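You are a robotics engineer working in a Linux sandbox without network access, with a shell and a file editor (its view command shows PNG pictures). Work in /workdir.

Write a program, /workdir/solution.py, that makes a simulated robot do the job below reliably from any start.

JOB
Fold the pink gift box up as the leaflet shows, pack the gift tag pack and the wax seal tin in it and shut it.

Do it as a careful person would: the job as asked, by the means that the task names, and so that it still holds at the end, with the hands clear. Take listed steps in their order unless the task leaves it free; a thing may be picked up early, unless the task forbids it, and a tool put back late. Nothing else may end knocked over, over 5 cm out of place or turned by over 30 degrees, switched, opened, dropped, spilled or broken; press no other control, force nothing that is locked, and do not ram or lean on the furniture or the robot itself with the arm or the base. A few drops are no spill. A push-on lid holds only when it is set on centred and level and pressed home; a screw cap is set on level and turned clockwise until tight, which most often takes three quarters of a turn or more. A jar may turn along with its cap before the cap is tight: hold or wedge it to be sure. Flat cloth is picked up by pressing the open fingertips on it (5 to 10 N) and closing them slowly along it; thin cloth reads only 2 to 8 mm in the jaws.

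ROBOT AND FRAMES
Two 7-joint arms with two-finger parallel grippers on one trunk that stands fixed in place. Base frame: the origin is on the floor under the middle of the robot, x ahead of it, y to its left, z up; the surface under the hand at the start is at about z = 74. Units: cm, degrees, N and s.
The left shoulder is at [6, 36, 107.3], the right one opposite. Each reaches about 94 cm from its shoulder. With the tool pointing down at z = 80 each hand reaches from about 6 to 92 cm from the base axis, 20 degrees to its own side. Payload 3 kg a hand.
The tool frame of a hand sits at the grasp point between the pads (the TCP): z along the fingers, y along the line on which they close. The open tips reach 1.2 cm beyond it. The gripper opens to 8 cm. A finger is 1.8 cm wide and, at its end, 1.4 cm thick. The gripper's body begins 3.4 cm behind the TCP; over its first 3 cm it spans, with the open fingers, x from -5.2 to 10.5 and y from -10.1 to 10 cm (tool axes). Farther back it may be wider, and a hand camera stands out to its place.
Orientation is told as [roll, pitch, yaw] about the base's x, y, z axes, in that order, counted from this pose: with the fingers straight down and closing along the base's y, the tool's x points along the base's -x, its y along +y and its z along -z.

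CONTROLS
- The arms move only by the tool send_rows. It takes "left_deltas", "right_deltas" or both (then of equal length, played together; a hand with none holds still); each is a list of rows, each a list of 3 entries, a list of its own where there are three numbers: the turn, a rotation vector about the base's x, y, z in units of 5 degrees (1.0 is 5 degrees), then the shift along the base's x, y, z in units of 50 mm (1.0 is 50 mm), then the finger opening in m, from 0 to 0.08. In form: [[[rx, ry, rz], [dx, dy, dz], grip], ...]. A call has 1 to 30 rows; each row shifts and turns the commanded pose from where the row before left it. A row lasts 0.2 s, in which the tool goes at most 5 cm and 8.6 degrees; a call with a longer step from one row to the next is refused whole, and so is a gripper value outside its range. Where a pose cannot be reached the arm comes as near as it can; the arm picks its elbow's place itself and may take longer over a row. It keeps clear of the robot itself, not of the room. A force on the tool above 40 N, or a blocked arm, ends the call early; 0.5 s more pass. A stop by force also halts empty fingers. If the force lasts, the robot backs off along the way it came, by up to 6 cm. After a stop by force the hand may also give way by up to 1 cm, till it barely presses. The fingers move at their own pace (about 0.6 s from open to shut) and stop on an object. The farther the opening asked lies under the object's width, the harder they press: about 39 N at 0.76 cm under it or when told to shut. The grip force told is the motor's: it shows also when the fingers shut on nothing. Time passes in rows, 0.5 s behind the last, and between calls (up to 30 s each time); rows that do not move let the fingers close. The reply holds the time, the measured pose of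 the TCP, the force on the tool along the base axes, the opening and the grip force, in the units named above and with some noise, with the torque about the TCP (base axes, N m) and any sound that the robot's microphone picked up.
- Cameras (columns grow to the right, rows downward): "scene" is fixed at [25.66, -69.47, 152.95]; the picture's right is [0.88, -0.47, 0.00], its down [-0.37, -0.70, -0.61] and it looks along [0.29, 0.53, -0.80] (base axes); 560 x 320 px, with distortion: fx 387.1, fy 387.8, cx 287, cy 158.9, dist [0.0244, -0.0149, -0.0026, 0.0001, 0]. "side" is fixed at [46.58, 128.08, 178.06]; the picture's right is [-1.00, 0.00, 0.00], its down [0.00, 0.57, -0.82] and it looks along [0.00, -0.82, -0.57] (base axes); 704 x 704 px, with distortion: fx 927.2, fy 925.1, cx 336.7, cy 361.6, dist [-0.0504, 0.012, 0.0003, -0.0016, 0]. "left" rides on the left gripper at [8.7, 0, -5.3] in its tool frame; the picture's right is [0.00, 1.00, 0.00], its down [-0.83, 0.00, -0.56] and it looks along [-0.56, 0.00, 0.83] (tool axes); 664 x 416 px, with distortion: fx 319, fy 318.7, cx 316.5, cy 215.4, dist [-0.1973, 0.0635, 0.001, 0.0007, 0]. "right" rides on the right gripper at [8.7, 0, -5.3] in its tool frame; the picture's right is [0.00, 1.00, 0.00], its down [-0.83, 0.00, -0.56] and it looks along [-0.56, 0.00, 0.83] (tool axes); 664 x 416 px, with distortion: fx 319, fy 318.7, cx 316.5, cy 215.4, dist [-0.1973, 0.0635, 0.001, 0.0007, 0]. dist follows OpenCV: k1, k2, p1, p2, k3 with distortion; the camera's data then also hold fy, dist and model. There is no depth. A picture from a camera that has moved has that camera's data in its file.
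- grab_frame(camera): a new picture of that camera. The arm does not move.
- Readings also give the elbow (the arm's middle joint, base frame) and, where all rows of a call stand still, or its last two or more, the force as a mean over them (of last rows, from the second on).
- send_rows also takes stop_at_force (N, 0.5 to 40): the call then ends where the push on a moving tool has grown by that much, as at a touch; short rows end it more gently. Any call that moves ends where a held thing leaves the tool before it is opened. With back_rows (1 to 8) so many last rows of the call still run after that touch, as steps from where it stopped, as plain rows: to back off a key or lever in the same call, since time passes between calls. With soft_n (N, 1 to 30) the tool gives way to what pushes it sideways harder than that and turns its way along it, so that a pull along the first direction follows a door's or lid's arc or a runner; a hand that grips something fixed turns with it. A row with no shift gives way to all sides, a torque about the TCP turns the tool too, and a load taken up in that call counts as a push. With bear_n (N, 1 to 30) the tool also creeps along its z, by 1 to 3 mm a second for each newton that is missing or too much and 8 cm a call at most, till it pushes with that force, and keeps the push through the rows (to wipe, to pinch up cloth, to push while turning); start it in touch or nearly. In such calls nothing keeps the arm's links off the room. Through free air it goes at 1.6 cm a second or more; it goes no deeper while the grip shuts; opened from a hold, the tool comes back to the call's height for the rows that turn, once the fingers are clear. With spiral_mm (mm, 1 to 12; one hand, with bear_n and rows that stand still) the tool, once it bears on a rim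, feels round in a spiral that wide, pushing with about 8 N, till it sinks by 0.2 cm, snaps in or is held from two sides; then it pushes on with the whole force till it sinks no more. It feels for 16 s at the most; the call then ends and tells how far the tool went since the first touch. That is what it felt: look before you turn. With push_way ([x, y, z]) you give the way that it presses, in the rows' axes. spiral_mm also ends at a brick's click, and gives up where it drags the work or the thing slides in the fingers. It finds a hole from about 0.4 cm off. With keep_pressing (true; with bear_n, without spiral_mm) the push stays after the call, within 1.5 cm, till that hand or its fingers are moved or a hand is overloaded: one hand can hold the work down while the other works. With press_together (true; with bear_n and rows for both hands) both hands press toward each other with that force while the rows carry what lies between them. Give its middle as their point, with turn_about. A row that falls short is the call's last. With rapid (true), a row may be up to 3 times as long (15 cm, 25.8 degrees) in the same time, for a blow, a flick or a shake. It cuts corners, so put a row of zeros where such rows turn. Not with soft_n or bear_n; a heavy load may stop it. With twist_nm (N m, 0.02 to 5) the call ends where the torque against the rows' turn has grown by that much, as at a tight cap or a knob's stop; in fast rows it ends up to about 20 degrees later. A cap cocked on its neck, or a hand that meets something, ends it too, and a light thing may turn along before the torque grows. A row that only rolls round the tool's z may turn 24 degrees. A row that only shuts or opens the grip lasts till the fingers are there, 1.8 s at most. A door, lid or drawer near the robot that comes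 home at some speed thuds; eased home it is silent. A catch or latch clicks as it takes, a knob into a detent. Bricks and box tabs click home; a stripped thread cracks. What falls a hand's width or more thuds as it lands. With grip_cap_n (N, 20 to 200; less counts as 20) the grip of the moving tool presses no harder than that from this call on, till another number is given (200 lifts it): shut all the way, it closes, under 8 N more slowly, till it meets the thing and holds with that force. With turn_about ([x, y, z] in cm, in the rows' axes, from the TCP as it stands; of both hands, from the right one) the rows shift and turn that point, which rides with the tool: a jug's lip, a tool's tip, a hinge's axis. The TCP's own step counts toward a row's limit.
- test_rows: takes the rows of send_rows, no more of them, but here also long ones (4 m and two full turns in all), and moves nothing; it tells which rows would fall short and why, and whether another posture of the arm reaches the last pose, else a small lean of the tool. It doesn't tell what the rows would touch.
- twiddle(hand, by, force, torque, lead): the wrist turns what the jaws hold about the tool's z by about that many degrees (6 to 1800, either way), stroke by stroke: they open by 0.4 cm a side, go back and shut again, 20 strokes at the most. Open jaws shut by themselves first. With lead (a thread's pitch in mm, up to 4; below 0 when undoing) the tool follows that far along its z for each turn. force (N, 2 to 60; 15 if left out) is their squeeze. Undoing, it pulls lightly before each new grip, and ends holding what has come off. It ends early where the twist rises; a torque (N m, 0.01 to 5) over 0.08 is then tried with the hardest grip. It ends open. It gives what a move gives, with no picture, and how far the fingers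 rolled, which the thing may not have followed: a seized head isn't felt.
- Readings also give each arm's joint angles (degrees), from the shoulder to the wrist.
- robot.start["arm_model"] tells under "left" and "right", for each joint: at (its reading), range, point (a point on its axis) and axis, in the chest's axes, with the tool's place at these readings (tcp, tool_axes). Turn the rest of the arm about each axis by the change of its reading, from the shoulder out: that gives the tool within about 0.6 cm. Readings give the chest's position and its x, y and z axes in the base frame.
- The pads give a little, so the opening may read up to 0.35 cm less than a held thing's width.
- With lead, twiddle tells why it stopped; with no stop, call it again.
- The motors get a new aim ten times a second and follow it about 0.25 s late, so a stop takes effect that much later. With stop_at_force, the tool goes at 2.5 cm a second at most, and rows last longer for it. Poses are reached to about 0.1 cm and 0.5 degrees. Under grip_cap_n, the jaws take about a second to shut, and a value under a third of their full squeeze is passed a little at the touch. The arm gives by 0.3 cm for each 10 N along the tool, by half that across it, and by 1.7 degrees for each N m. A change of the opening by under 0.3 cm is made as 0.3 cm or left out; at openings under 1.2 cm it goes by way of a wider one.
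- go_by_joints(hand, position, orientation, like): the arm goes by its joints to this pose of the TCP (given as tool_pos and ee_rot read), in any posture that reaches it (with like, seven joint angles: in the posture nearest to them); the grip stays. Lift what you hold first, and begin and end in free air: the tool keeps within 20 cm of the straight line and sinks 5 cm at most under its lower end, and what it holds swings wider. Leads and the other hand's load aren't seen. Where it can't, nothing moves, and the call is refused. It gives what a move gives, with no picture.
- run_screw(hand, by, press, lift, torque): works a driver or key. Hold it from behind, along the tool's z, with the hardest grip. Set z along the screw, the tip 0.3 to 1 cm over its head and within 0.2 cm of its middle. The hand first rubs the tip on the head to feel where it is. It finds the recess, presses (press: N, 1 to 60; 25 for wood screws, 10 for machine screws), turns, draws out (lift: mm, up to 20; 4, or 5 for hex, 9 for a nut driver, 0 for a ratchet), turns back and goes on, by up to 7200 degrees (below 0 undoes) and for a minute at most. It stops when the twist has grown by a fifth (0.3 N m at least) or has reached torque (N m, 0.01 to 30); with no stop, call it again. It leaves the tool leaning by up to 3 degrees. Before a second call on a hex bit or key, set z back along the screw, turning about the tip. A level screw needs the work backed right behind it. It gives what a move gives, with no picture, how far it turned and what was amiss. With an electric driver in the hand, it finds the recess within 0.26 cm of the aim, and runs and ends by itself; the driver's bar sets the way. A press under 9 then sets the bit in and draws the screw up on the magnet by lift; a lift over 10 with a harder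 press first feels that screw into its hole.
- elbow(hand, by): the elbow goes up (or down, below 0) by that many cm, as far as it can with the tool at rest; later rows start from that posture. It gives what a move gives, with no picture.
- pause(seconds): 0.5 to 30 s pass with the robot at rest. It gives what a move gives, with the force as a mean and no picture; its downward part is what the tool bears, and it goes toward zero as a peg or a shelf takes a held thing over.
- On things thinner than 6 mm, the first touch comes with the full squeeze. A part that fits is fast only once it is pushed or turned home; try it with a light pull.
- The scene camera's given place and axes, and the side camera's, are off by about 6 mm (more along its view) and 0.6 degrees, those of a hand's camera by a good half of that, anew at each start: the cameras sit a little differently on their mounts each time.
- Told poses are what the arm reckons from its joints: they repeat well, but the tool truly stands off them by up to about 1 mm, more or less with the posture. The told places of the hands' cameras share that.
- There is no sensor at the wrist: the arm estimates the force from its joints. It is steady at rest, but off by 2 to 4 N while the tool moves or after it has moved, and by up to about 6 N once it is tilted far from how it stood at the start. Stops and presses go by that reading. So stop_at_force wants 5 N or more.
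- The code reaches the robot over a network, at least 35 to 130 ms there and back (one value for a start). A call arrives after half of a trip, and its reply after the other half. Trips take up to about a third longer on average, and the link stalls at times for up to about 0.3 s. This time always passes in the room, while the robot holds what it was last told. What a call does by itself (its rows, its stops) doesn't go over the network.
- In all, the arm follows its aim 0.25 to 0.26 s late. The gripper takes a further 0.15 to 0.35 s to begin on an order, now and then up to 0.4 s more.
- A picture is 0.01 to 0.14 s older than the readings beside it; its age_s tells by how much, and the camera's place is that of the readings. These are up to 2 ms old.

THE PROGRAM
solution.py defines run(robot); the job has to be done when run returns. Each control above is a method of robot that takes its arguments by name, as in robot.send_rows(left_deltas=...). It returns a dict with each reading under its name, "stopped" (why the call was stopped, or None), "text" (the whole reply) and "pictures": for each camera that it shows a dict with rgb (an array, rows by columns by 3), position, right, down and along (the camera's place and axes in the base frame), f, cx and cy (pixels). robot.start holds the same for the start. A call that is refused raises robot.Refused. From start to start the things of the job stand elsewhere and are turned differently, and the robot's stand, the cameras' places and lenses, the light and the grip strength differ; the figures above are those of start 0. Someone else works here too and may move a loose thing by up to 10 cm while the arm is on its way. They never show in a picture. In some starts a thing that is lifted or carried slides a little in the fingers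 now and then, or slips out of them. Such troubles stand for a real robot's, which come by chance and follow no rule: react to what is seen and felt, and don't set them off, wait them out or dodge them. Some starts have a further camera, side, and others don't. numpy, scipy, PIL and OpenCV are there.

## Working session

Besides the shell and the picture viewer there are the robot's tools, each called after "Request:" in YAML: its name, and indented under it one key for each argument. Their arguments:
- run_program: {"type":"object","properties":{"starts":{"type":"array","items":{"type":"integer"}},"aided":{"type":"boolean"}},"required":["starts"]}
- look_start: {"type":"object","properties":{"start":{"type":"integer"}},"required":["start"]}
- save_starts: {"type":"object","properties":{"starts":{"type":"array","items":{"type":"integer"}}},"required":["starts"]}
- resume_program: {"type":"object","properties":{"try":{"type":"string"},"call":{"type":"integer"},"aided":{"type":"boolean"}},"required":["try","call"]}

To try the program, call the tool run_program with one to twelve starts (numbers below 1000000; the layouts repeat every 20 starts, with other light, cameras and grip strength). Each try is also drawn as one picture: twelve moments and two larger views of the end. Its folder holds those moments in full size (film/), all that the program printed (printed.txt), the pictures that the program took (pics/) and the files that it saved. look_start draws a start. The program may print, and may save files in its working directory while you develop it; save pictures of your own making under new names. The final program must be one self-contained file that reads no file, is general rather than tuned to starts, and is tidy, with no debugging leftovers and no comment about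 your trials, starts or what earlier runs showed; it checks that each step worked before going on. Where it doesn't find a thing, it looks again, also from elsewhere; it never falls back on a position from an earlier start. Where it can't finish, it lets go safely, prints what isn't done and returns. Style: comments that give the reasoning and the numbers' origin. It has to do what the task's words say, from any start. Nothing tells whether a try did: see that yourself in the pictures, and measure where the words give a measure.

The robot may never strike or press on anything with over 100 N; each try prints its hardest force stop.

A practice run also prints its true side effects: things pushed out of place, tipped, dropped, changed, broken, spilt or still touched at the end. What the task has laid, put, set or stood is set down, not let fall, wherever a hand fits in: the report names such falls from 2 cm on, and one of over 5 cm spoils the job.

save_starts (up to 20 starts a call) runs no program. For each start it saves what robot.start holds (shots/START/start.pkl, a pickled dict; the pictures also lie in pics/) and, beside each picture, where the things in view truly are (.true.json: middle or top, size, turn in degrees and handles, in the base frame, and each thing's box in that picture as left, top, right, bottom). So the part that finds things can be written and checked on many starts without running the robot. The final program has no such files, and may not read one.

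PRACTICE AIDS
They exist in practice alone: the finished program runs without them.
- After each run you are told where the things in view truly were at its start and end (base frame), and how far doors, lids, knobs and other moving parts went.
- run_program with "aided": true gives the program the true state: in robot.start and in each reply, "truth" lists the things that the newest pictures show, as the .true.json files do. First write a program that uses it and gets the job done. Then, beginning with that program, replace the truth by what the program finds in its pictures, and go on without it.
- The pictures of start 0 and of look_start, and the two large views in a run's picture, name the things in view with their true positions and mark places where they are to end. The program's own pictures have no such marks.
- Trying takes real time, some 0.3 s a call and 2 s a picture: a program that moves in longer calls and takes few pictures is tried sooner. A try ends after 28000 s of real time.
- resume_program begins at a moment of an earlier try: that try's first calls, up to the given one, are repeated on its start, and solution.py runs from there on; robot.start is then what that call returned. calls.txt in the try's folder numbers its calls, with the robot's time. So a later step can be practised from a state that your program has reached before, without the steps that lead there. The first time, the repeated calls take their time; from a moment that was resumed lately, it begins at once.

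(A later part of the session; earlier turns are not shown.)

Request:
resume_program:
  try: "096_start232"
  call: 151
  aided: true

```text
start 232: the program ran to its end; ended at 278 s after 19 calls; force stops 0; side effects: gift box is still touched; picture: runs/102_start232/film.png
truly, at the start (base frame, cm): pink gift box middle [42.8, -27.9, 74.1], turned 164.0 degrees; gift tag pack middle [33.7, 8.2, 74.8], turned 85.0 degrees; pink gift box inside top [42.8, -28.1, 74.3], turned 164.0 degrees; wax seal tin middle [46.7, 4.0, 74.8], turned -109.0 degrees; iron type holder middle [64.0, -1.0, 75.0], turned -90.0 degrees; pink gift box back wall middle [40.2, -37.4, 74.1], turned to -0.0 degrees (shut 90.0, open 0.0); pink gift box left back ear middle [50.1, -40.1, 74.1], turned to 0.0 degrees (shut 90.0, open 0.0); pink gift box lid middle [37.7, -46.4, 74.1], turned to 0.0 degrees (shut 90.0, open 0.0); pink gift box left lid wing middle [46.6, -49.1, 74.1], turned to 0.0 degrees (shut 90.0, open 0.0); pink gift box left side middle [52.8, -30.7, 74.1], turned to 0.0 degrees (shut 90.0, open 0.0); pink gift box right back ear middle [30.3, -34.6, 74.1], turned to 0.0 degrees (shut 90.0, open 0.0); pink gift box inner wall middle [46.8, -13.7, 74.1], turned to 0.0 degrees (shut 90.0, open 0.0); pink gift box right lid wing middle [28.6, -44.1, 74.1], turned to 0.0 degrees (shut 90.0, open 0.0); pink gift box lid flap middle [35.3, -54.9, 74.1], turned to 0.0 degrees (shut 90.0, open 0.0); pink gift box wall top middle [46.2, -16.1, 74.1], turned to -0.0 degrees (shut 90.0, open 0.0); pink gift box right side middle [32.9, -25.1, 74.1], turned to 0.0 degrees (shut 90.0, open 0.0)
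truly, at the end (base frame, cm): pink gift box middle [42.3, 2.9, 74.1], turned 179.0 degrees; gift tag pack middle [41.6, 41.0, 74.8], turned 90.0 degrees; pink gift box inside top [42.3, 2.7, 74.3], turned 179.0 degrees; wax seal tin middle [53.9, 38.9, 74.8], turned -106.0 degrees; pink gift box inner wall middle [42.4, 15.2, 79.3], turned to 1.3 degrees (shut 90.0, open 0.0); pink gift box back wall middle [42.1, -6.9, 74.1], turned to 0.2 degrees (shut 90.0, open 0.0); pink gift box wall top middle [42.4, 14.1, 77.1], turned to 23.3 degrees (shut 90.0, open 0.0); pink gift box front wall middle [42.4, 12.3, 75.5], turned to 38.3 degrees (shut 90.0, open 0.0); pink gift box left side middle [50.6, 2.8, 76.3], turned to 85.7 degrees (shut 90.0, open 0.0); pink gift box right side middle [34.0, 3.0, 76.3], turned to 86.3 degrees (shut 90.0, open 0.0); pink gift box left back ear middle [51.2, -6.9, 76.2], turned to -17.3 degrees (shut 90.0, open 0.0); pink gift box right back ear middle [33.1, -6.6, 76.2], turned to -18.9 degrees (shut 90.0, open 0.0); pink gift box left front ear middle [48.0, 10.3, 76.5], turned to 87.9 degrees (shut 90.0, open 0.0); pink gift box right front ear middle [36.8, 10.4, 76.5], turned to 87.7 degrees (shut 90.0, open 0.0); pink gift box lid middle [42.0, -16.2, 74.2], turned to -0.1 degrees (shut 90.0, open 0.0); pink gift box left lid wing middle [51.3, -16.6, 74.2], turned to 0.0 degrees (shut 90.0, open 0.0)
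truly, parts that move: pink gift box back wall turns from 90 (shut) to 0 (open) degrees: -0 at the start, -0 to 0.2 on the way, 0.2 at the end; pink gift box left back ear turns from 90 (shut) to 0 (open) degrees: 0 at the start, -17.3 to 0 on the way, -17.3 at the end; pink gift box lid turns from 90 (shut) to 0 (open) degrees: 0 at the start, -0.1 to 0 on the way, -0.1 at the end; pink gift box left lid wing turns from 90 (shut) to 0 (open) degrees: 0 at the start, 0 to 0 on the way, 0 at the end; pink gift box left side turns from 90 (shut) to 0 (open) degrees: 0 at the start, 0 to 85.7 on the way, 85.7 at the end; pink gift box right back ear turns from 90 (shut) to 0 (open) degrees: 0 at the start, -18.9 to 0 on the way, -18.9 at the end; pink gift box inner wall turns from 90 (shut) to 0 (open) degrees: 0 at the start, 0 to 14.7 on the way, 1.3 at the end; pink gift box right lid wing turns from 90 (shut) to 0 (open) degrees: 0 at the start, 0 to 0 on the way, 0 at the end
hinge [1.2  7.8  0.23] [ 0.9  3.2 -0.7]
raised 1 1 1 F 2 -1 | rest 1 1 1 F 0 2 | 30 7 22 15 F 10 2 | 40 9 38 15 F 8 0 | 60 29 46 13 F 6 0 | 100 76 47 10 F 4 2 | end 38 23 1 F 1 0 |
```

```bash
cd /workdir && ls -la . src old tmp | head -120 && wc -l src/*.py
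```

```text
.:
total 176
drwxr-xr-x   9 agent agent  4096 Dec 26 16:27 .
drwxr-xr-x  22 root  root   4096 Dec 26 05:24 ..
-rw-r--r--   1 agent agent  1581 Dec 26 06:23 e.py
-rw-r--r--   1 agent agent  3712 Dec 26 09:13 fake.py
-rw-r--r--   1 agent agent   273 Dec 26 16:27 fin.py
-rw-r--r--   1 agent agent   214 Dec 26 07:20 fk.sh
-rw-r--r--   1 agent agent   767 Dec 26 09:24 jl.py
-rw-r--r--   1 agent agent  3698 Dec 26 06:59 kin.py
-rw-r--r--   1 agent agent  1489 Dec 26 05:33 lib0.py
-rw-r--r--   1 agent agent  3164 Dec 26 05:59 lib1.py
-rw-r--r--   1 agent agent  1427 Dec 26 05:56 lib2.py
-rw-r--r--   1 agent agent    58 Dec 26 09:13 mk.sh
-rw-r--r--   1 agent agent   876 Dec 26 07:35 mont.py
drwxr-xr-x   6 agent agent  4096 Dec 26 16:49 old
drwxr-xr-x   2 agent agent  4096 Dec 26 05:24 pics
-rw-r--r--   1 agent agent   527 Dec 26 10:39 rs.py
-rw-r--r--   1 agent agent   114 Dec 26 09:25 rs.sh
drwxr-xr-x 145 agent agent  4096 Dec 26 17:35 runs
drwxr-xr-x  22 agent agent  4096 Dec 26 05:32 shots
-rw-r--r--   1 agent agent 79397 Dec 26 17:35 solution.py
drwxr-xr-x   2 agent agent  4096 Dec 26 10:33 src
drwxr-xr-x   3 agent agent  4096 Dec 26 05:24 start0
drwxr-xr-x   2 agent agent  4096 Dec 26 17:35 tmp
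-rw-r--r--   1 agent agent  1401 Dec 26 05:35 vis.py
-rw-r--r--   1 agent agent  1617 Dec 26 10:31 vt.py

old:
total 160
drwxr-xr-x 6 agent agent  4096 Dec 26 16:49 .
drwxr-xr-x 9 agent agent  4096 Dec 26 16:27 ..
-rw-r--r-- 1 agent agent 67744 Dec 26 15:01 final_v1.py
-rw-r--r-- 1 agent agent 68483 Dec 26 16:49 final_v2.py
drwxr-xr-x 2 agent agent  4096 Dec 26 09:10 src1
drwxr-xr-x 2 agent agent  4096 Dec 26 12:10 src_ctx7
drwxr-xr-x 2 agent agent  4096 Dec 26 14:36 src_ctx8
drwxr-xr-x 2 agent agent  4096 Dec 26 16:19 src_v1

src:
total 92
drwxr-xr-x 2 agent agent  4096 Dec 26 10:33 .
drwxr-xr-x 9 agent agent  4096 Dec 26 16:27 ..
-rw-r--r-- 1 agent agent  8640 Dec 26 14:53 a_rig.py
-rw-r--r-- 1 agent agent  3791 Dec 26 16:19 b_model.py
-rw-r--r-- 1 agent agent 14554 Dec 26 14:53 c_vision.py
-rw-r--r-- 1 agent agent 18982 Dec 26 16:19 d_fold.py
-rw-r--r-- 1 agent agent 22514 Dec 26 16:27 f_main.py
-rw-r--r-- 1 agent agent  5722 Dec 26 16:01 z_dbg.py

tmp:
total 15424
drwxr-xr-x 2 agent agent    4096 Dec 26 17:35 .
drwxr-xr-x 9 agent agent    4096 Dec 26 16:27 ..
-rw-r--r-- 1 agent agent     293 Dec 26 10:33 M0.pkl
-rw-r--r-- 1 agent agent     284 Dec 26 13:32 e1.py
-rw-r--r-- 1 agent agent     336 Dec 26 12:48 ed.py
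-rw-r--r-- 1 agent agent     604 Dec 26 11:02 ex.py
-rw-r--r-- 1 agent agent     997 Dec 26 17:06 g.py
-rw-r--r-- 1 agent agent    1717 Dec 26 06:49 g1.py
-rw-r--r-- 1 agent agent     986 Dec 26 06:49 g2.py
-rw-r--r-- 1 agent agent   24998 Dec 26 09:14 joints.txt
-rw-r--r-- 1 agent agent 1935155 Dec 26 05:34 l.png
-rw-r--r-- 1 agent agent    1473 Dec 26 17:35 lift.py
-rw-r--r-- 1 agent agent 1155965 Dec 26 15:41 m.png
-rw-r--r-- 1 agent agent    1158 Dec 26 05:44 m.py
-rw-r--r-- 1 agent agent  612526 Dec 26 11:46 m1.png
-rw-r--r-- 1 agent agent 1266972 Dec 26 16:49 o.png
-rw-r--r-- 1 agent agent  740124 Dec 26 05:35 o1.png
-rw-r--r-- 1 agent agent  761757 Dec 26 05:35 o2.png
-rw-r--r-- 1 agent agent  946235 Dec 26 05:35 o3.png
-rw-r--r-- 1 agent agent 2741742 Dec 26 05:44 p.png
-rw-r--r-- 1 agent agent     412 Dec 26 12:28 pr.py
-rw-r--r-- 1 agent agent 3140850 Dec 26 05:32 scenes0.png
-rw-r--r-- 1 agent agent 2194598 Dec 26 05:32 scenes1.png
-rw-r--r-- 1 agent agent     533 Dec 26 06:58 sw.py
-rw-r--r-- 1 agent agent    1452 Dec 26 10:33 t1.py
-rw-r--r-- 1 agent agent     272 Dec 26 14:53 t10.py
-rw-r--r-- 1 agent agent     941 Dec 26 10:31 t2.py
-rw-r--r-- 1 agent agent    1147 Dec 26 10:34 t3.py
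-rw-r--r-- 1 agent agent    1570 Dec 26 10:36 t4.py
-rw-r--r-- 1 agent agent    1057 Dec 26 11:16 t5.py
-rw-r--r-- 1 agent agent     378 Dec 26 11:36 t6.py
-rw-r--r-- 1 agent agent     688 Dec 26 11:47 t7.py
-rw-r--r-- 1 agent agent     496 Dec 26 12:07 t8.py
-rw-r--r-- 1 agent agent    3242 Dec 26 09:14 v003.pkl
-rw-r--r-- 1 agent agent    3243 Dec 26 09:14 v004.pkl
-rw-r--r-- 1 agent agent    3242 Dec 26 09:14 v011.pkl
-rw-r--r-- 1 agent agent    3242 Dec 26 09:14 v019.pkl
-rw-r--r-- 1 agent agent    3242 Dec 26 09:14 v022.pkl
-rw-r--r-- 1 agent agent    3242 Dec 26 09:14 v030.pkl
-rw-r--r-- 1 agent agent    3242 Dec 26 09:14 v033.pkl
-rw-r--r-- 1 agent agent    3243 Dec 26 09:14 v034.pkl
-rw-r--r-- 1 agent agent    3242 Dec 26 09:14 v050.pkl
-rw-r--r-- 1 agent agent    3243 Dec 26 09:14 v051.pkl
-rw-r--r-- 1 agent agent    3242 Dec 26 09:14 v062.pkl
-rw-r--r-- 1 agent agent    3243 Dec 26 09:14 v063.pkl
-rw-r--r-- 1 agent agent    3300 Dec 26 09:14 v065.pkl
-rw-r--r-- 1 agent agent    3300 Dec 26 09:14 v067.pkl
-rw-r--r-- 1 agent agent    3300 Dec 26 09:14 v069.pkl
-rw-r--r-- 1 agent agent    3300 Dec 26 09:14 v071.pkl
-rw-r--r-- 1 agent agent    3242 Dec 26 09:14 v074.pkl
-rw-r--r-- 1 agent agent    3243 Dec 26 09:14 v075.pkl
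-rw-r--r-- 1 agent agent    3242 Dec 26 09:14 v077.pkl
-rw-r--r-- 1 agent agent    3242 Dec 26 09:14 v079.pkl
-rw-r--r-- 1 agent agent    3242 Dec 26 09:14 v081.pkl
-rw-r--r-- 1 agent agent    3242 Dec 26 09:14 v083.pkl
-rw-r--r-- 1 agent agent    3251 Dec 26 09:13 v086.pkl
-rw-r--r-- 1 agent agent    3251 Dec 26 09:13 v112.pkl
-rw-r--r-- 1 agent agent    3251 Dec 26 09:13 v127.pkl
-rw-r--r-- 1 agent agent    3251 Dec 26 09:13 v137.pkl
-rw-r--r-- 1 agent agent    3251 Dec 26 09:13 v161.pkl
-rw-r--r-- 1 agent agent    3251 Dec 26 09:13 v178.pkl
-rw-r--r-- 1 agent agent    3251 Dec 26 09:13 v186.pkl
-rw-r--r-- 1 agent agent    3251 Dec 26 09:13 v224.pkl
-rw-r--r-- 1 agent agent    3251 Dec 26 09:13 v237.pkl
-rw-r--r-- 1 agent agent    3251 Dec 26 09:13 v240.pkl
-rw-r--r-- 1 agent agent    3251 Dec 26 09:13 v249.pkl
-rw-r--r-- 1 agent agent    3251 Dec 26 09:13 v252.pkl
-rw-r--r-- 1 agent agent    3251 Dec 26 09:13 v261.pkl
  191 src/a_rig.py
   70 src/b_model.py
  253 src/c_vision.py
  375 src/d_fold.py
  477 src/f_main.py
   77 src/z_dbg.py
 1443 total
```

```bash
cd /workdir && cat src/d_fold.py
```

```text
# ------------------------------------------------------------------------------------------------------- folding

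def lean(degrees, rot=DOWN):
    """Leans a hand's wrist towards the box's back (or, below zero, towards its front)."""
    return turn("x", degrees) @ rot


def way(angle):
    """The direction from the box's back over its top to its front, in which the back wall and the lid swing."""
    return vec(0, -cos(angle), sin(angle))


def press(rig, box, hand, point, rot, opening, force, at=(0, 0, TIP)):
    """Presses fingertips on a point of the card and keeps the push while the other hand works. A hard touch can
    trip the force limit, so the last millimetres are slow, and a trip only starts the press anew."""
    way_down = [box.pose(vec(*point) + over * UP, rot, opening, at) for over in (1.8, 0.9, 0.45, 0.2, 0.05, -0.1)]
    for last in (False, False, True):
        try:
            rig.move(hand, *way_down)
            rig.move(hand, *[Pose()] * 5, bear_n=force, keep_pressing=True, push_way=[0, 0, -1])
            break
        except Hitch:
            if last:
                raise
    rig.resync(hand)
    tip = box.local(rig.told[hand].pos + rig.told[hand].rot @ at)
    if abs(tip[2] - point[2]) > 0.6:
        raise Hitch("the holding hand did not meet the card where it should be")


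def hold_flat(rig, box, hand, u, v, opening):
    """Pins a flat panel. 27 N gives about 13 N of friction; the lean keeps the two wrists apart."""
    rot = lean(-7, TO_FRONT) if hand == box.front else lean(7, TO_BACK)
    rig.travel({hand: [box.pose((u, v, 6.5), rot, opening)]})
    press(rig, box, hand, (u, v, CARD), rot, opening, 27)


class Flap:
    """A flap that lies flat, and the poses of the shut fingers that fold it. They work with the outer face of a
    fingertip, the only flat side it has; places are given for the lower edge of that face."""

    def __init__(self, box, hinge, out, length, rot):
        self.box, self.hinge, self.out, self.length, self.rot = box, vec(*hinge, 0), vec(*out, 0), length, rot
        self.corner = vec(0, 0, TIP) - FINGER * np.round(self.out @ rot)

    def at(self, out, height, tilt=0):
        rot = spin(np.cross(UP, self.out), tilt) @ self.rot
        return self.box.pose(self.hinge + out * self.out + height * UP, rot, 0, self.corner)

    def edge(self, angle, push, below=0.0, tilt=0):
        """Against the free edge of the flap at this angle, pushed in by `push`."""
        return self.at(self.length * cos(angle) + CARD / 2 * sin(angle) - push,
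                       max(0, self.length * sin(angle) - below), tilt)

    def face(self, angle, radius, tilt=0):
        """Against the underside of the flap at this angle."""
        return self.at(radius * cos(angle) + CARD / 2 * sin(angle),
                       radius * sin(angle) + CARD / 2 * (1 - cos(angle)), tilt)


def feel_edge(rig, hand, flap):
    """Finds the flap's edge by touch and moves `flap` there. False if the finger went under it instead."""
    on, beyond = flap.length - 1.8, flap.length + 0.7
    # The card's top gives the height: the fingertip has to pass the table by a hair to meet a 3 mm edge.
    # The pad gives by 0.04 mm a newton.
    rig.move(hand, *[flap.at(on, height) for height in (2, 1, 0.6, 0.4, 0.25, 0.1, -0.05)])
    low = rig.measured(hand).pos[2] + 0.004 * rig.force(hand)[2] - TABLE - TIP - 0.195
    start = flap.at(beyond, low)
    rig.move(hand, flap.at(on, 1.2), flap.at(beyond + 0.3, 1.2), flap.at(beyond + 0.3, low + 0.3),
             flap.at(beyond, low + 0.15), start)
    miss = start.pos[2] - rig.measured(hand).pos[2]
    if abs(miss) > 0.04:
        rig.shift(hand, miss * UP)
    out = flap.box.axes @ flap.out
    # The force estimate jumps as the arm starts, so only a stop that a second try cannot pass is the edge.
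    for attempt in range(5):
        gone = (start.pos - rig.measured(hand).pos) @ out
        if rig.shift(hand, (gone - 1.7) * out, stop_at_force=7, step=0.1):
            return False
        if attempt and (start.pos - rig.measured(hand).pos) @ out - gone < 0.15:
            break
    off = (rig.told[hand].pos - flap.edge(0, 0).pos) @ out + 0.08    # the stop comes 0.8 mm after the touch
    flap.hinge = flap.hinge + off * flap.out + low * UP
    return True


def raise_edge(rig, hand, flap, last):
    """No finger fits under flat card, so its edge is lifted by friction: pushed towards the crease, then along its
    arc. It then rests high enough for a fingertip. The arms give about 1 cm for 22 N, so the push is 13 N."""
    push = 0.6
    if feel_edge(rig, hand, flap):
        rig.move(hand, *[flap.edge(0, share * push) for share in (0.6, 0.9, 0.9)],
                 *[flap.edge(a, push) for a in (1, 3, 6, *range(10, last + 1, 5))])


def fold_over(rig, hand, flap, angle, last, tilt=0, seconds=3):
    """Bends a flap that stands at `angle` over to `last`, lets the crease set and backs off along the same arc."""
    length = flap.length
    rig.travel({hand: [flap.at(length - 1.8 if angle < 10 else length + 0.85, 6.5)]})
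    if angle < 10:
        raise_edge(rig, hand, flap, 35)
    push = 0.15 if angle < 10 else 0.45    # an edge that was only seen, not felt, is known to 3 mm

    def tilted(a):
        return tilt * np.clip((a - 35) / 55, 0, 1)

    rig.move(hand, *[flap.at(length + 0.85, height) for height in (2.5, 1, 0.4)],
             *[flap.edge(a, push, 0.75, tilted(a)) for a in range(13, 91, 11)],
             *[flap.face(a, length - 1.1, tilted(a)) for a in (*range(100, last - 3, 12), last)])
    rig.wait(seconds)
    rig.move(hand, *[flap.face(a, length - 0.95, tilted(a)) for a in (145, 120, 90) if a < last],
             flap.at(2.3, length - 1), flap.at(2.3, 6.5))


def fold_side(rig, box, s, angle):
    """Pressed towards 164 degrees, a side wall comes to rest about upright. Its ears prop it up on the flat panels
    and give way only slowly, so it is held longer than the other flaps."""
    rig.travel({box.front: [box.pose((-2.2 * s, 4, 8), lean(-7, TO_FRONT), 7)],
                box.back: [box.pose((12 * s, -8, 8), TO_BACK, 0)]})
    hold_flat(rig, box, box.front, -2.2 * s, 4, 7)
    fold_over(rig, box.back, Flap(box, (HALF_U * s, -6.2), (s, 0), WALL, TO_BACK), angle, 164, seconds=6)


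def pinch_side(rig, box, hand, s, v, rot, outwards=0):
    """Takes a standing side wall between the fingers. Returns the pose on it, as a function of the box's frame."""
    rot = turn("y", s * outwards) @ rot

    def on_wall(frame, height=2.2, grip=None):
        return frame.pose((s * (HALF_U + height * sin(outwards)), v, height), rot, grip)

    rig.travel({hand: [on_wall(box, 6.5, 3.5)]})
    rig.move(hand, on_wall(box), step=1.5)
    rig.grip(hand, 0, grip_cap_n=60)
    return on_wall


def release(rig, hand):
    rig.grip(hand, 3.5)
    rig.rise({hand: 6.5})


def fold_ear(rig, box, hand, s, end):
    """Swings the ear at the front (end 1) or back (end -1) of side s round until it almost lies on that side. One
    finger pushes it; then the jaws close on ear and side together, so the side takes no load. The fingertips stay
    2.6 cm up, since the other finger swings wide and has to pass over low things on the table."""
    rot = TO_FRONT if end > 0 else TO_BACK
    side_u, opening, radius, low = HALF_U + 0.1, 4.5, 3.6, 2.6

    def at(angle, height=low, gap=0.0):
        stand_off = CARD / 2 + gap + FINGER / 2 * abs(cos(angle)) + HALF_PAD * abs(sin(angle))
        u = side_u - radius * sin(angle) + stand_off * cos(angle) + FINGER / 2 + opening / 2
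        v = EAR_V + radius * cos(angle) + stand_off * sin(angle)
        return box.pose((s * u, end * v, height), rot, opening)

    rig.travel({hand: [at(-35, 6.5, 1.0)]})
    rig.move(hand, at(-35, low, 1.0), *[at(a) for a in range(-30, 151, 15)],
             box.pose((s * (side_u - 0.65), end * 5.0, low), rot))
    rig.grip(hand, 1.8)
    rig.wait(2)
    rig.grip(hand, opening)
    rig.move(hand, at(150), at(120), at(90), at(75), at(75, 6.5))


def leading(box, v, height, opening, tilt):
    """The front hand, placed by the outer edge of the fingertip that is nearer to the box's back."""
    return box.pose((1.2, v, height), lean(-tilt), opening, (0, -opening / 2 - FINGER, TIP))


def trailing(box, v, height, opening, tilt):
    """The front hand, placed by the inner edge of its other fingertip."""
    return box.pose((1.2, v, height), lean(-tilt), opening, (0, opening / 2, TIP))


def lift_front(rig, box, raised):
    """Swings the front wall, with wall top and inner wall as one strip, upright. It comes to rest half way."""
    rig.travel({FRONT: [box.pose((1.2, 19, 9), DOWN, 0)], BACK: [box.pose((0, -6, 8), lean(7, TO_BACK), 7)]})
    hold_flat(rig, box, BACK, 0, -4.7, 7)
    flap = Flap(box, (1.2, HALF_V), (0, 1), 9.05, DOWN)
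    if not raised:
        rig.move(FRONT, flap.at(flap.length - 1.8, 6))
        raise_edge(rig, FRONT, flap, 40)

    def polar(a, radius, tilt):
        """The fingertip reaches 1 cm under the strip's end."""
        return leading(box, flap.hinge[1] + radius * cos(a) - sin(tilt), radius * sin(a) - cos(tilt), 0, tilt)

    rig.move(FRONT, leading(box, 17.5, 4, 0, 0), leading(box, 17.5, 1, 0, 0), leading(box, 17.3, 0.25, 0, 0),
             polar(8, 8.85, 0), polar(13, 8.75, 3), *[polar(a, 8.75, min(22, a / 2.5)) for a in range(20, 101, 10)])
    rig.wait(1)
    rig.move(FRONT, polar(75, 9.5, 12), polar(55, 11, 20))


def crease_inner_wall(rig, box, angles):
    """Holds the inner wall and bends it by 100 degrees while the front wall goes down again. Unbent, the strip
    would fold at whichever of its three creases gave first."""
    def held(wall, top, inner, grip=None, radius=2.1):
        tip = (vec(0, HALF_V, CARD / 2) + WALL * way(180 - wall) + WALL_TOP * way(180 - wall - top)
               + radius * way(180 - wall - top - inner))
        return box.pose(tip, lean(wall + top + inner - 90), grip)

    start, end = vec(*angles) + (3, 2, 3), vec(3, 14, 103)
    rig.travel({FRONT: [box.pose((0, 17, 13), DOWN, 4), held(*start, 4, 6.5)]})
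    rig.move(FRONT, held(*start, 4, 4.5), held(*start))
    rig.grip(FRONT, 0, grip_cap_n=200)
    rig.move(FRONT, *[held(*between) for between in np.linspace(start, end, 13)[1:]])
    rig.wait(2.5)
    rig.move(FRONT, held(20, 8, 65))
    rig.grip(FRONT, 4.2)
    rig.move(FRONT, held(20, 8, 65, radius=7))


def roll_front(rig, box, sprung):
    """Pushes the front wall up, rolls the inner wall over the ears and presses its tabs into the floor's slots."""
    rig.travel({FRONT: [leading(box, 17, 9, 4.2, 0)], BACK: [box.pose((-3.6, -6, 8), lean(7, TO_BACK), 3.6)]})
    hold_flat(rig, box, BACK, -3.6, -4.9, 3.6)
    if sprung:
        # After a roll that did not lock, the inner wall is bent far enough to pass under the leading finger.
        rig.move(FRONT, trailing(box, 12, 7, 6.5, 25), trailing(box, 12, 2.2, 6.5, 25))
        upright = (10, 2.6, 6.5, 25), (7.9, 3.5, 6.5, 25), (8, 3.5, 4.2, 22)
        rig.move(FRONT, *[trailing(box, *p) for p in upright], step=1.2)
    else:
        over = (13, 4), (11.5, 4.7), (10, 5.5), (8.2, 6.1), (6.4, 6.2), (4.8, 5.8), (3.7, 5.1)
        rig.move(FRONT, leading(box, 16, 4, 4.2, 0), *[leading(box, *p, 4.2, 12) for p in over], step=1.2)
    # One finger has led the inner wall over the top. The other now backs the front wall while the jaws close.
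    for p in (8.6, 3.4, 3.9, 12), (8.4, 2.7, 3.7, 12), (8.1, 2.0, 3.1, 10), (7.9, 1.7, 2.1, 8), (7.9, 1.8, 1.5, 6):
        rig.move(FRONT, trailing(box, *p), trailing(box, *p))
    seat_tabs(rig, box)
    rig.grip(FRONT, 3)


def seat_tabs(rig, box):
    """Presses on the wall top with the palm, while the jaws keep the tabs over their slots. That takes an opening
    within 0.7 mm of the three layers' thickness: any wider and the tabs land on the floor, any narrower and the
    pads stick on the front wall. Tilted by 17 degrees, the palm arrives before the fingertips meet the floor."""
    def at(v, height):
        return box.pose((0.2, v, height), turn("y", 17) @ DOWN)

    rig.travel({FRONT: [at(EAR_V, 1.2)]})
    opening, rig.clicks = 0.95, 0
    for _ in range(6):
        # A firm pinch draws the hand onto the wall's true middle; a little beyond it, the inner pad does the work.
        rig.grip(FRONT, 0.5)
        rig.wait(0.5)
        middle = box.local(rig.measured(FRONT).pos)[1] + 0.12
        rig.grip(FRONT, 1.6)
        rig.travel({FRONT: [at(middle, 1.2)]}, within=0.03)
        rig.grip(FRONT, opening)
        rig.wait(0.5)
        if rig.reply[FRONT + "_grasp_force"] > 8:
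            opening += 0.05
            continue
        rig.travel({FRONT: [at(middle, 1.2)]}, within=0.03)
        # The two tabs click home at 25 to 30 N, most of which goes into bending the wall top.
        with suppress(Hitch):
            for height in 0.5, *np.arange(0.15, -1, -0.12):
                if rig.clicks < 2 and rig.force(FRONT)[2] < 32:
                    rig.move(FRONT, at(middle, height))
        rig.wait(1)
        if rig.clicks > 1:
            return
        rig.travel({FRONT: [at(middle, 1.2)]})
        opening -= 0.03


def on_lid(wall, lid, radius, behind=0.0):
    """A point of the lid, `radius` from its crease, with the back wall and the lid at these angles."""
    return (vec(0, -HALF_V, CARD / 2) + BACK_WALL * way(wall) + radius * way(wall + lid)
            + behind * way(wall + lid - 90))


def hold_rim(rig, box):
    """Pins the box by the top of its front wall, leaning well out of the way of the lid's flap."""
    rot, at = lean(-40, TO_FRONT), (0.3, 0, TIP)
    rig.travel({FRONT: [box.pose((0, 7.8, 8), rot, 0, at)]})
    press(rig, box, FRONT, (0, 7.8, RIM), rot, 0, 18, at)


def hold_lid(rig, box, wall, lid):
    """Pins the lid on the table. Where it stands a little, the fingertips meet it at the spot that they are to hold,
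    since the box slides more easily than they do."""
    rot, edge, radius = lean(-7, TO_FRONT), (-HALF_PAD, 0, TIP), 5
    spot = on_lid(wall, lid, radius, -CARD / 2)
    rig.travel({FRONT: [box.pose(spot + 7 * UP, rot, 3, edge)]})
    rig.move(FRONT, box.pose(vec(*spot[:2], max(spot[2], 2.1)), rot, 3, edge), step=2)
    press(rig, box, FRONT, on_lid(0, 0, radius - HALF_PAD, -CARD / 2), rot, 3, 27)


def lid_flap(rig, box):
    """Brings the back hand to the lid's flap. It works off the middle, where the two wrists are farther apart."""
    rig.travel({BACK: [box.pose((4.7, -33, 6.5), TO_BACK, 0), box.pose((4.7, -33, 6.5), DOWN)]})
    return Flap(box, (4.7, FLAP_V), (0, -1), FLAP, DOWN)


def lift_back(rig, box, wall, lid, bend):
    """Lifts back wall, lid and flap off the table as one strip, until it stays high enough to be taken hold of."""
    def under(wall, lid, bend, tilt=40, reach=1.5):
        end = on_lid(wall, lid, LID) + FLAP * way(wall + lid + bend) + CARD / 2 * way(wall + lid + bend - 90)
        return box.pose(end + (4.7, 0, 0) - reach * way(90 - tilt), lean(tilt), 0, (0, FINGER, TIP))

    flap = lid_flap(rig, box)
    if wall + lid + bend < 10:
        hold_lid(rig, box, wall, lid)    # held farther off, the strip would buckle under the push on its edge
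        rig.move(BACK, flap.at(FLAP - 1.8, 6))
        raise_edge(rig, BACK, flap, 35)
        rig.move(BACK, flap.at(FLAP + 0.85, 2.5))
    rig.move(BACK, *[flap.at(FLAP + 0.85, height) for height in (2.5, 1, 0.4)])
    rig.rise({FRONT: 6.5})
    hold_flat(rig, box, FRONT, 0, -3, 3)
    # The finger leans more and more, to get under the flap's end as the table leaves it room.
    arc = ((0, 0, 14, 0, 0.6), (0, 0, 24, 10, 1), (2, 1, 30, 20, 1.3), (8, 4, 30, 30), (15, 8, 30, 35), (30, 14, 28),
           (55, 21, 22))
    rig.move(BACK, *[under(*p) for p in arc], step=2)
    rig.wait(2)
    rig.move(BACK, under(25, 6, 15), box.pose((4.7, -36, 10), lean(30)))


def swing_lid(rig, box, start, far, rest):
    """Takes the lid by its flap and bends the creases of back wall, lid and flap from the angles `start` to `far`.
    It lets go at `rest`, about where they spring back to."""
    def held(wall, lid, bend, grip=None, radius=1.7):
        return box.pose(on_lid(wall, lid, LID) + radius * way(wall + lid + bend), lean(90 - wall - lid - bend), grip)

    rig.travel({BACK: [box.pose((0, -33, 22), DOWN, 4), held(*start, 4, 7.5)]})
    hold_rim(rig, box)
    rig.move(BACK, held(*start))
    rig.grip(BACK, 0, grip_cap_n=200)
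    rig.move(BACK, *[held(*between) for between in np.linspace(start, far, 13)[1:]])
    rig.wait(2.5)
    rig.move(BACK, *[held(*between) for between in np.linspace(far, rest, 6)[1:]])
    rig.grip(BACK, 4)
    rig.move(BACK, held(*rest, radius=7.5), box.pose((0, -33, 22), DOWN))


def behind_lid(box, wall, lid, radius, tilt=38):
    """The back hand, with its shut fingertips against the lid's outside."""
    return box.pose(on_lid(wall, lid, radius, CARD / 2), lean(tilt, TO_BACK), 0, (-HALF_PAD, 0, TIP))


def push_back_up(rig, box):
    """Pushes the lid from behind until the back wall stands against the sides. The fingertip slides outwards as it
    goes: its drag brings the wall up before the lid's own crease gives. The hand comes in as low as its camera
    allows, so that the palm passes under the flap's edge; head on, that edge would jam."""
    rig.travel({BACK: [box.pose((0, -32, 16), lean(20, TO_BACK), 0), box.pose((0, -29, 4), lean(38, TO_BACK))]})
    hold_rim(rig, box)
    arc = ((15, 2, 9.3), (28, 4, 9.3), (40, 6, 9.3), (50, 8, 9.4), (60, 10, 9.5), (70, 12, 9.6), (80, 15, 9.8),
           (90, 20, 10), (90, 30, 10.2))
    rig.move(BACK, *[behind_lid(box, *p) for p in arc], step=1.2)


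def shut_lid(rig, box):
    """The back hand pushes the lid up and over; the front hand tucks the flap in behind the front wall."""
    def tucker(v, height, tilt=20):
        return box.pose((0, v, height), lean(-tilt, TO_FRONT), 0, (-HALF_PAD, 0, TIP))

    push_back_up(rig, box)
    try:
        rig.move(BACK, *[behind_lid(box, 90, *p) for p in ((40, 10.4), (50, 10.5), (58, 10.6), (64, 10.7))], step=1.2)
        rig.leave({FRONT: [box.pose((0, 8.8, 5.6), lean(-40, TO_FRONT)), tucker(10, 5.8, 30)]})
        rig.move(BACK, behind_lid(box, 90, 69, 10.7, 35))
        rig.move(FRONT, tucker(8.6, 5.6), tucker(7.5, 5.4), tucker(6.2, 5.3), step=0.5)
        # At 78 degrees the flap's end is 0.7 cm under the rim, and the front hand can leave.
        rig.move(BACK, behind_lid(box, 90, 78, 10.7, 32), step=0.5)
        if rig.force(BACK)[2] > 14:
            raise Hitch("the lid is caught on the rim")
    finally:
        # Straight up, the front hand would catch the flap and bend it back.
        rig.leave({FRONT: [tucker(9, 5.6), tucker(13, 6), tucker(16, 10)]})


def press_lid(rig, box):
    """Presses the lid flush, where friction holds it. It can come up a little as the box settles, hence twice."""
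    for _ in range(2):
        rig.move(BACK, *[behind_lid(box, 90, lid, 10.7, 10) for lid in (82, 86, 89)], step=0.5)
        rig.wait(2)
    rig.rise({BACK: 12})
```

```bash
cd /workdir && cat src/a_rig.py src/b_model.py
```

```text
"""Folds the pink gift box from its flat blank, packs the tag pack and the wax seal tin, and shuts it.

Units are cm, degrees and N. The box's own frame has its origin under the middle of the box floor, u across the box,
v towards its front wall and h up from the table. The blank is brought to lie with its front towards the robot's
left, so the left hand works the front and the right hand the back. One hand always holds the card while the other
folds it. Card springs back by about two fifths of a bend, so each crease is bent well past its final angle.
After each step a hand camera looks at the box, and a jointed model is fitted to its outline. That gives both the
box's place for the next step and the angles that tell whether the last one worked.
"""
import re
from collections import namedtuple
from contextlib import suppress

import cv2
import numpy as np
from scipy import ndimage, optimize
from scipy.spatial.transform import Rotation


def vec(*values):
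    return np.array(values, float)


def sin(degrees):
    return np.sin(np.radians(degrees))


def cos(degrees):
    return np.cos(np.radians(degrees))


def turn(axis, degrees):
    return Rotation.from_euler(axis, degrees, degrees=True).as_matrix()


def spin(axis, degrees):
    return Rotation.from_rotvec(degrees * np.asarray(axis, float), degrees=True).as_matrix()


def wrap(degrees, period=360):
    return (degrees + period / 2) % period - period / 2


# ----------------------------------------------------------------------------------------------------- the robot

HANDS = FRONT, BACK = "left", "right"
TABLE, BACK_SHOULDER = 74.0, vec(6, -36)
UP = vec(0, 0, 1)
DOWN = np.diag([-1.0, 1.0, -1.0])    # tool axes with the fingers down, closing along y (or v)
TO_FRONT = turn("z", -90) @ DOWN     # closing along u, the hand's camera towards the box's front
TO_BACK = turn("z", 90) @ DOWN       # closing along u, the camera towards its back
TIP, FINGER, HALF_PAD = 1.25, 1.35, 0.9   # a fingertip's reach beyond the TCP, its thickness and half its width

Pose = namedtuple("Pose", "pos rot grip", defaults=(None, None, None))   # None: as it is


class Hitch(Exception):
    """A move was stopped or did not feel right. The step is looked at and tried again."""


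class GiveUp(Exception):
    """A step could not be done."""


class Rig:
    """Turns absolute poses into the robot's relative rows, and so keeps track of what each hand was last told."""

    def __init__(self, robot):
        self.robot, self.reply, self.clicks = robot, robot.start, 0
        self.told = {hand: self.measured(hand) for hand in HANDS}

    def measured(self, hand):
        rot = Rotation.from_euler("xyz", self.reply[hand + "_ee_rot"], degrees=True).as_matrix() @ DOWN
        return Pose(vec(*self.reply[hand + "_tool_pos"]), rot, np.clip(self.reply[hand + "_opening"], 0, 8))

    def force(self, hand):
        return vec(*self.reply[hand + "_contact_force"])

    def resync(self, hand):
        self.told[hand] = self.measured(hand)._replace(grip=self.told[hand].grip)

    def play(self, paths, step=4.8, carrying=False, **options):
        """Runs each hand through its poses, the hands in step. Returns False if a touch ended it, as was asked."""
        rows, poses = {hand: [] for hand in paths}, {hand: [] for hand in paths}
        for k in range(max(map(len, paths.values()))):
            legs = {}
            for hand, path in paths.items():
                old = self.told[hand]
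                new = Pose(*(o if n is None else n for o, n in zip(old, path[min(k, len(path) - 1)])))
                legs[hand] = old, Rotation.from_matrix(new.rot @ old.rot.T).as_rotvec(degrees=True), new.pos - old.pos
                self.told[hand] = new
            # A row may turn 8.6 degrees and shift 5 cm; its units are 5 degrees, 5 cm and metres.
            needs = [max(np.linalg.norm(r) / 8.4, np.linalg.norm(d) / step, 1) for _, r, d in legs.values()]
            n = int(np.ceil(max(needs)))
            for hand, (old, r, d) in legs.items():
                grip = float(self.told[hand].grip)
                rows[hand] += [[(r / n / 5).tolist(), (d / n / 5).tolist(), grip / 100]] * n
                poses[hand] += [Pose(old.pos + d * i / n, spin(r, i / n) @ old.rot, grip) for i in range(1, n + 1)]
        for first in range(0, max(map(len, rows.values())), 30):
            deltas = {hand + "_deltas": rows[hand][first:first + 30] for hand in paths}
            self.reply = self.robot.send_rows(**deltas, **options)
            self.clicks += self.reply["text"].count("click")
            why = self.reply["stopped"]
            if not why:
                continue
            for hand in paths:
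                self.resync(hand)
            if "left the tool" in why and not carrying:
                # The jaws' hold on springy card comes and goes, which the robot takes for a lost thing.
                row = re.search(r"row (\d+)", why)
                rest = first + (int(row.group(1)) - 1 if row else 0)
                return self.play({hand: poses[hand][rest:] for hand in paths}, **options)
            if "stop_at_force" in options and "limit" not in why:
                return False
            raise Hitch(why.split(";")[0])
        return True

    def move(self, hand, *path, **options):
        return self.play({hand: path}, **options)

    def shift(self, hand, by, **options):
        return self.move(hand, Pose(self.told[hand].pos + by), **options)

    def grip(self, hand, opening, **options):
        self.move(hand, Pose(grip=opening), **options)

    def travel(self, paths, within=0.2):
        """A move that ends in free air. Pressing leaves the robot's own aim about 1 cm under the hand, and a stop
        leaves it unknown; in free air the hand is at its aim, so here the difference shows and is taken out."""
        self.play(paths)
        aims = {hand: [self.told[hand]] for hand in paths
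                if np.linalg.norm(self.measured(hand).pos - self.told[hand].pos) > within}
        for hand in aims:
            self.resync(hand)
        if aims:
            self.play(aims)

    def leave(self, paths):
        """A move away from the card. The force limit can trip as a press ends, and the move then starts anew."""
        for _ in range(2):
            with suppress(Hitch):
                return self.travel(paths)
        self.travel(paths)

    def rise(self, heights):
        """Takes hands straight up until the fingertips are at least so high over the table."""
        self.leave({hand: [Pose(np.maximum(self.told[hand].pos, (-np.inf, -np.inf, TABLE + TIP + height)))]
                    for hand, height in heights.items()})

    def elbows_out(self, hands, like):
        """The arms choose their elbows' places and over time draw them in, where the forearms are in each other's
        way. An elbow that is swung out shows in the second joint; `like` is such a posture for the pose at hand."""
        for hand in hands:
            if self.reply[hand + "_joint angles"][1] < like[1] - 12:
                pose = self.told[hand]
                angles = Rotation.from_matrix(pose.rot @ DOWN).as_euler("xyz", degrees=True)
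                try:
                    self.reply = self.robot.go_by_joints(hand=hand, position=pose.pos.tolist(),
                                                         orientation=angles.tolist(), like=like)
                except self.robot.Refused:
                    continue
                self.resync(hand)

    def wait(self, seconds):
        self.reply = self.robot.pause(seconds=seconds)
        self.clicks += self.reply["text"].count("click")

    def picture(self, camera):
        return self.robot.grab_frame(camera=camera)["pictures"][camera]


class Frame:
    """A frame on the table. A mirrored one has v reversed, for the same work with the hands' parts swapped."""

    def __init__(self, x=0.0, y=0.0, yaw=0.0, mirrored=False):
        self.x, self.y, self.yaw, self.origin = x, y, yaw, vec(x, y, TABLE)
        self.flip = np.diag([1.0, -1.0 if mirrored else 1.0, 1.0])
        self.axes = turn("z", yaw) @ self.flip
        self.front, self.back = (BACK, FRONT) if mirrored else (FRONT, BACK)

    def world(self, point):
        return self.origin + np.asarray(point, float) @ self.axes.T

    def local(self, point):
        return (point - self.origin) @ self.axes

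    def pose(self, point, rot, grip=None, at=(0, 0, TIP)):
        """The pose that puts the tool's point `at` (between the fingertips if not given) on a point of this frame."""
        return Pose(self.world(vec(*point) - rot @ at), self.axes @ rot @ self.flip, grip)


# ----------------------------------------------------------------------------------------------------- the blank

# Measured on the flat blank. Creases are taken as hinges in the middle of the card.
CARD = 0.3
HALF_U, HALF_V, EAR_V = 8.15, 7.65, 7.33       # the creases round the floor, and those of the ears
WALL, WALL_TOP, BACK_WALL, LID = 4.35, 0.6, 4.3, 14.3
WING_U, WING, FLAP_V, FLAP = 7.75, 3.55, -26.25, 3.6
RIM = 4.62                                     # the finished front wall's height
SIDE_REST = 87                                 # where a side stays once it is folded
FLAP_LIFTED, FLAP_REST = 17, 69                # where the flap stays after bends of 35 and of 125 degrees

Panel = namedtuple("Panel", "parent hinge out outline")


def across(u0, v0, u1, v1):
    return [(-u0, v0), (u0, v0), (u1, v1), (-u1, v1)]


def blank_panels():
    """Each panel with its parent, a point of its crease, the way it points while flat and its (convex) outline."""
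    panels = {
        "floor": Panel(None, (0, 0), (0, 1), across(HALF_U, -HALF_V, HALF_U, HALF_V)),
        "front wall": Panel("floor", (0, HALF_V), (0, 1), across(8.35, HALF_V, 8.35, 12.0)),
        "wall top": Panel("front wall", (0, 12.0), (0, 1), across(7.95, 12.0, 7.95, 12.6)),
        "inner wall": Panel("wall top", (0, 12.6), (0, 1), across(7.95, 12.6, 7.65, 16.7)),
        "back wall": Panel("floor", (0, -HALF_V), (0, -1), across(8.3, -HALF_V, 8.3, -11.95)),
        "lid": Panel("back wall", (0, -11.95), (0, -1), across(WING_U, -11.95, WING_U, FLAP_V)),
        "flap": Panel("lid", (0, FLAP_V), (0, -1), across(7.25, FLAP_V, 6.1, FLAP_V - FLAP)),
    }
    for s in (1, -1):
        for name, parent, hinge, out, outline in (
                ("side", "floor", (HALF_U, 0), (1, 0),
                 [(HALF_U, -EAR_V), (12.5, -EAR_V), (12.5, EAR_V), (HALF_U, EAR_V)]),
                ("front ear", ("side", s), (0, EAR_V), (0, 1),
                 [(8.5, EAR_V), (12.35, EAR_V), (12.35, 10.8), (11.4, 12.8), (8.5, 12.8)]),
                ("back ear", ("side", s), (0, -EAR_V), (0, -1),
                 [(8.5, -EAR_V), (12.35, -EAR_V), (12.35, -10.4), (11.4, -12.45), (8.5, -12.45)]),
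                ("tab", "inner wall", (0, 16.7), (0, 1), [(2.65, 16.7), (6.35, 16.7), (6.2, 17.05), (2.8, 17.05)]),
                ("wing", "lid", (WING_U, 0), (1, 0),
                 [(WING_U, -12.7), (8.8, -13.1), (10.0, -14.4), (11.3, -16.6), (11.3, -24.4), (WING_U, -25.7)])):
            panels[name, s] = Panel(parent, vec(*hinge) * (s, 1), vec(*out) * (s, 1), np.multiply(outline, (s, 1)))
    return panels


PANELS = blank_panels()


def slabs(angles):
    """The panels' corners in the box's frame, each as [underside, top side], with the creases at these angles."""
    placed, corners = {None: (np.eye(3), np.zeros(3))}, []
    for name, panel in PANELS.items():
        rot, shift = placed[panel.parent]
        if angles[name]:
            hinge, own = vec(*panel.hinge, CARD / 2), spin((panel.out[1], -panel.out[0], 0), angles[name])
            rot, shift = rot @ own, shift + rot @ (hinge - own @ hinge)
        placed[name] = rot, shift
        corners.append(np.array([[(u, v, h) for u, v in panel.outline] for h in (0, CARD)]) @ rot.T + shift)
    return corners


# Points along each panel's edges, 4 mm apart, as weights of its corners.
EDGE_WEIGHTS = [np.vstack([np.linspace(np.eye(len(outline))[k - 1], np.eye(len(outline))[k], endpoint=False,
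                                       num=int(np.linalg.norm(vec(*outline[k]) - outline[k - 1]) / 0.4) + 1)
                           for k in range(len(outline))]) for *_, outline in PANELS.values()]


def edge_points(corners, faces):
    return np.vstack([weights @ slab[face] for weights, slab, face in zip(EDGE_WEIGHTS, corners, faces)])
```

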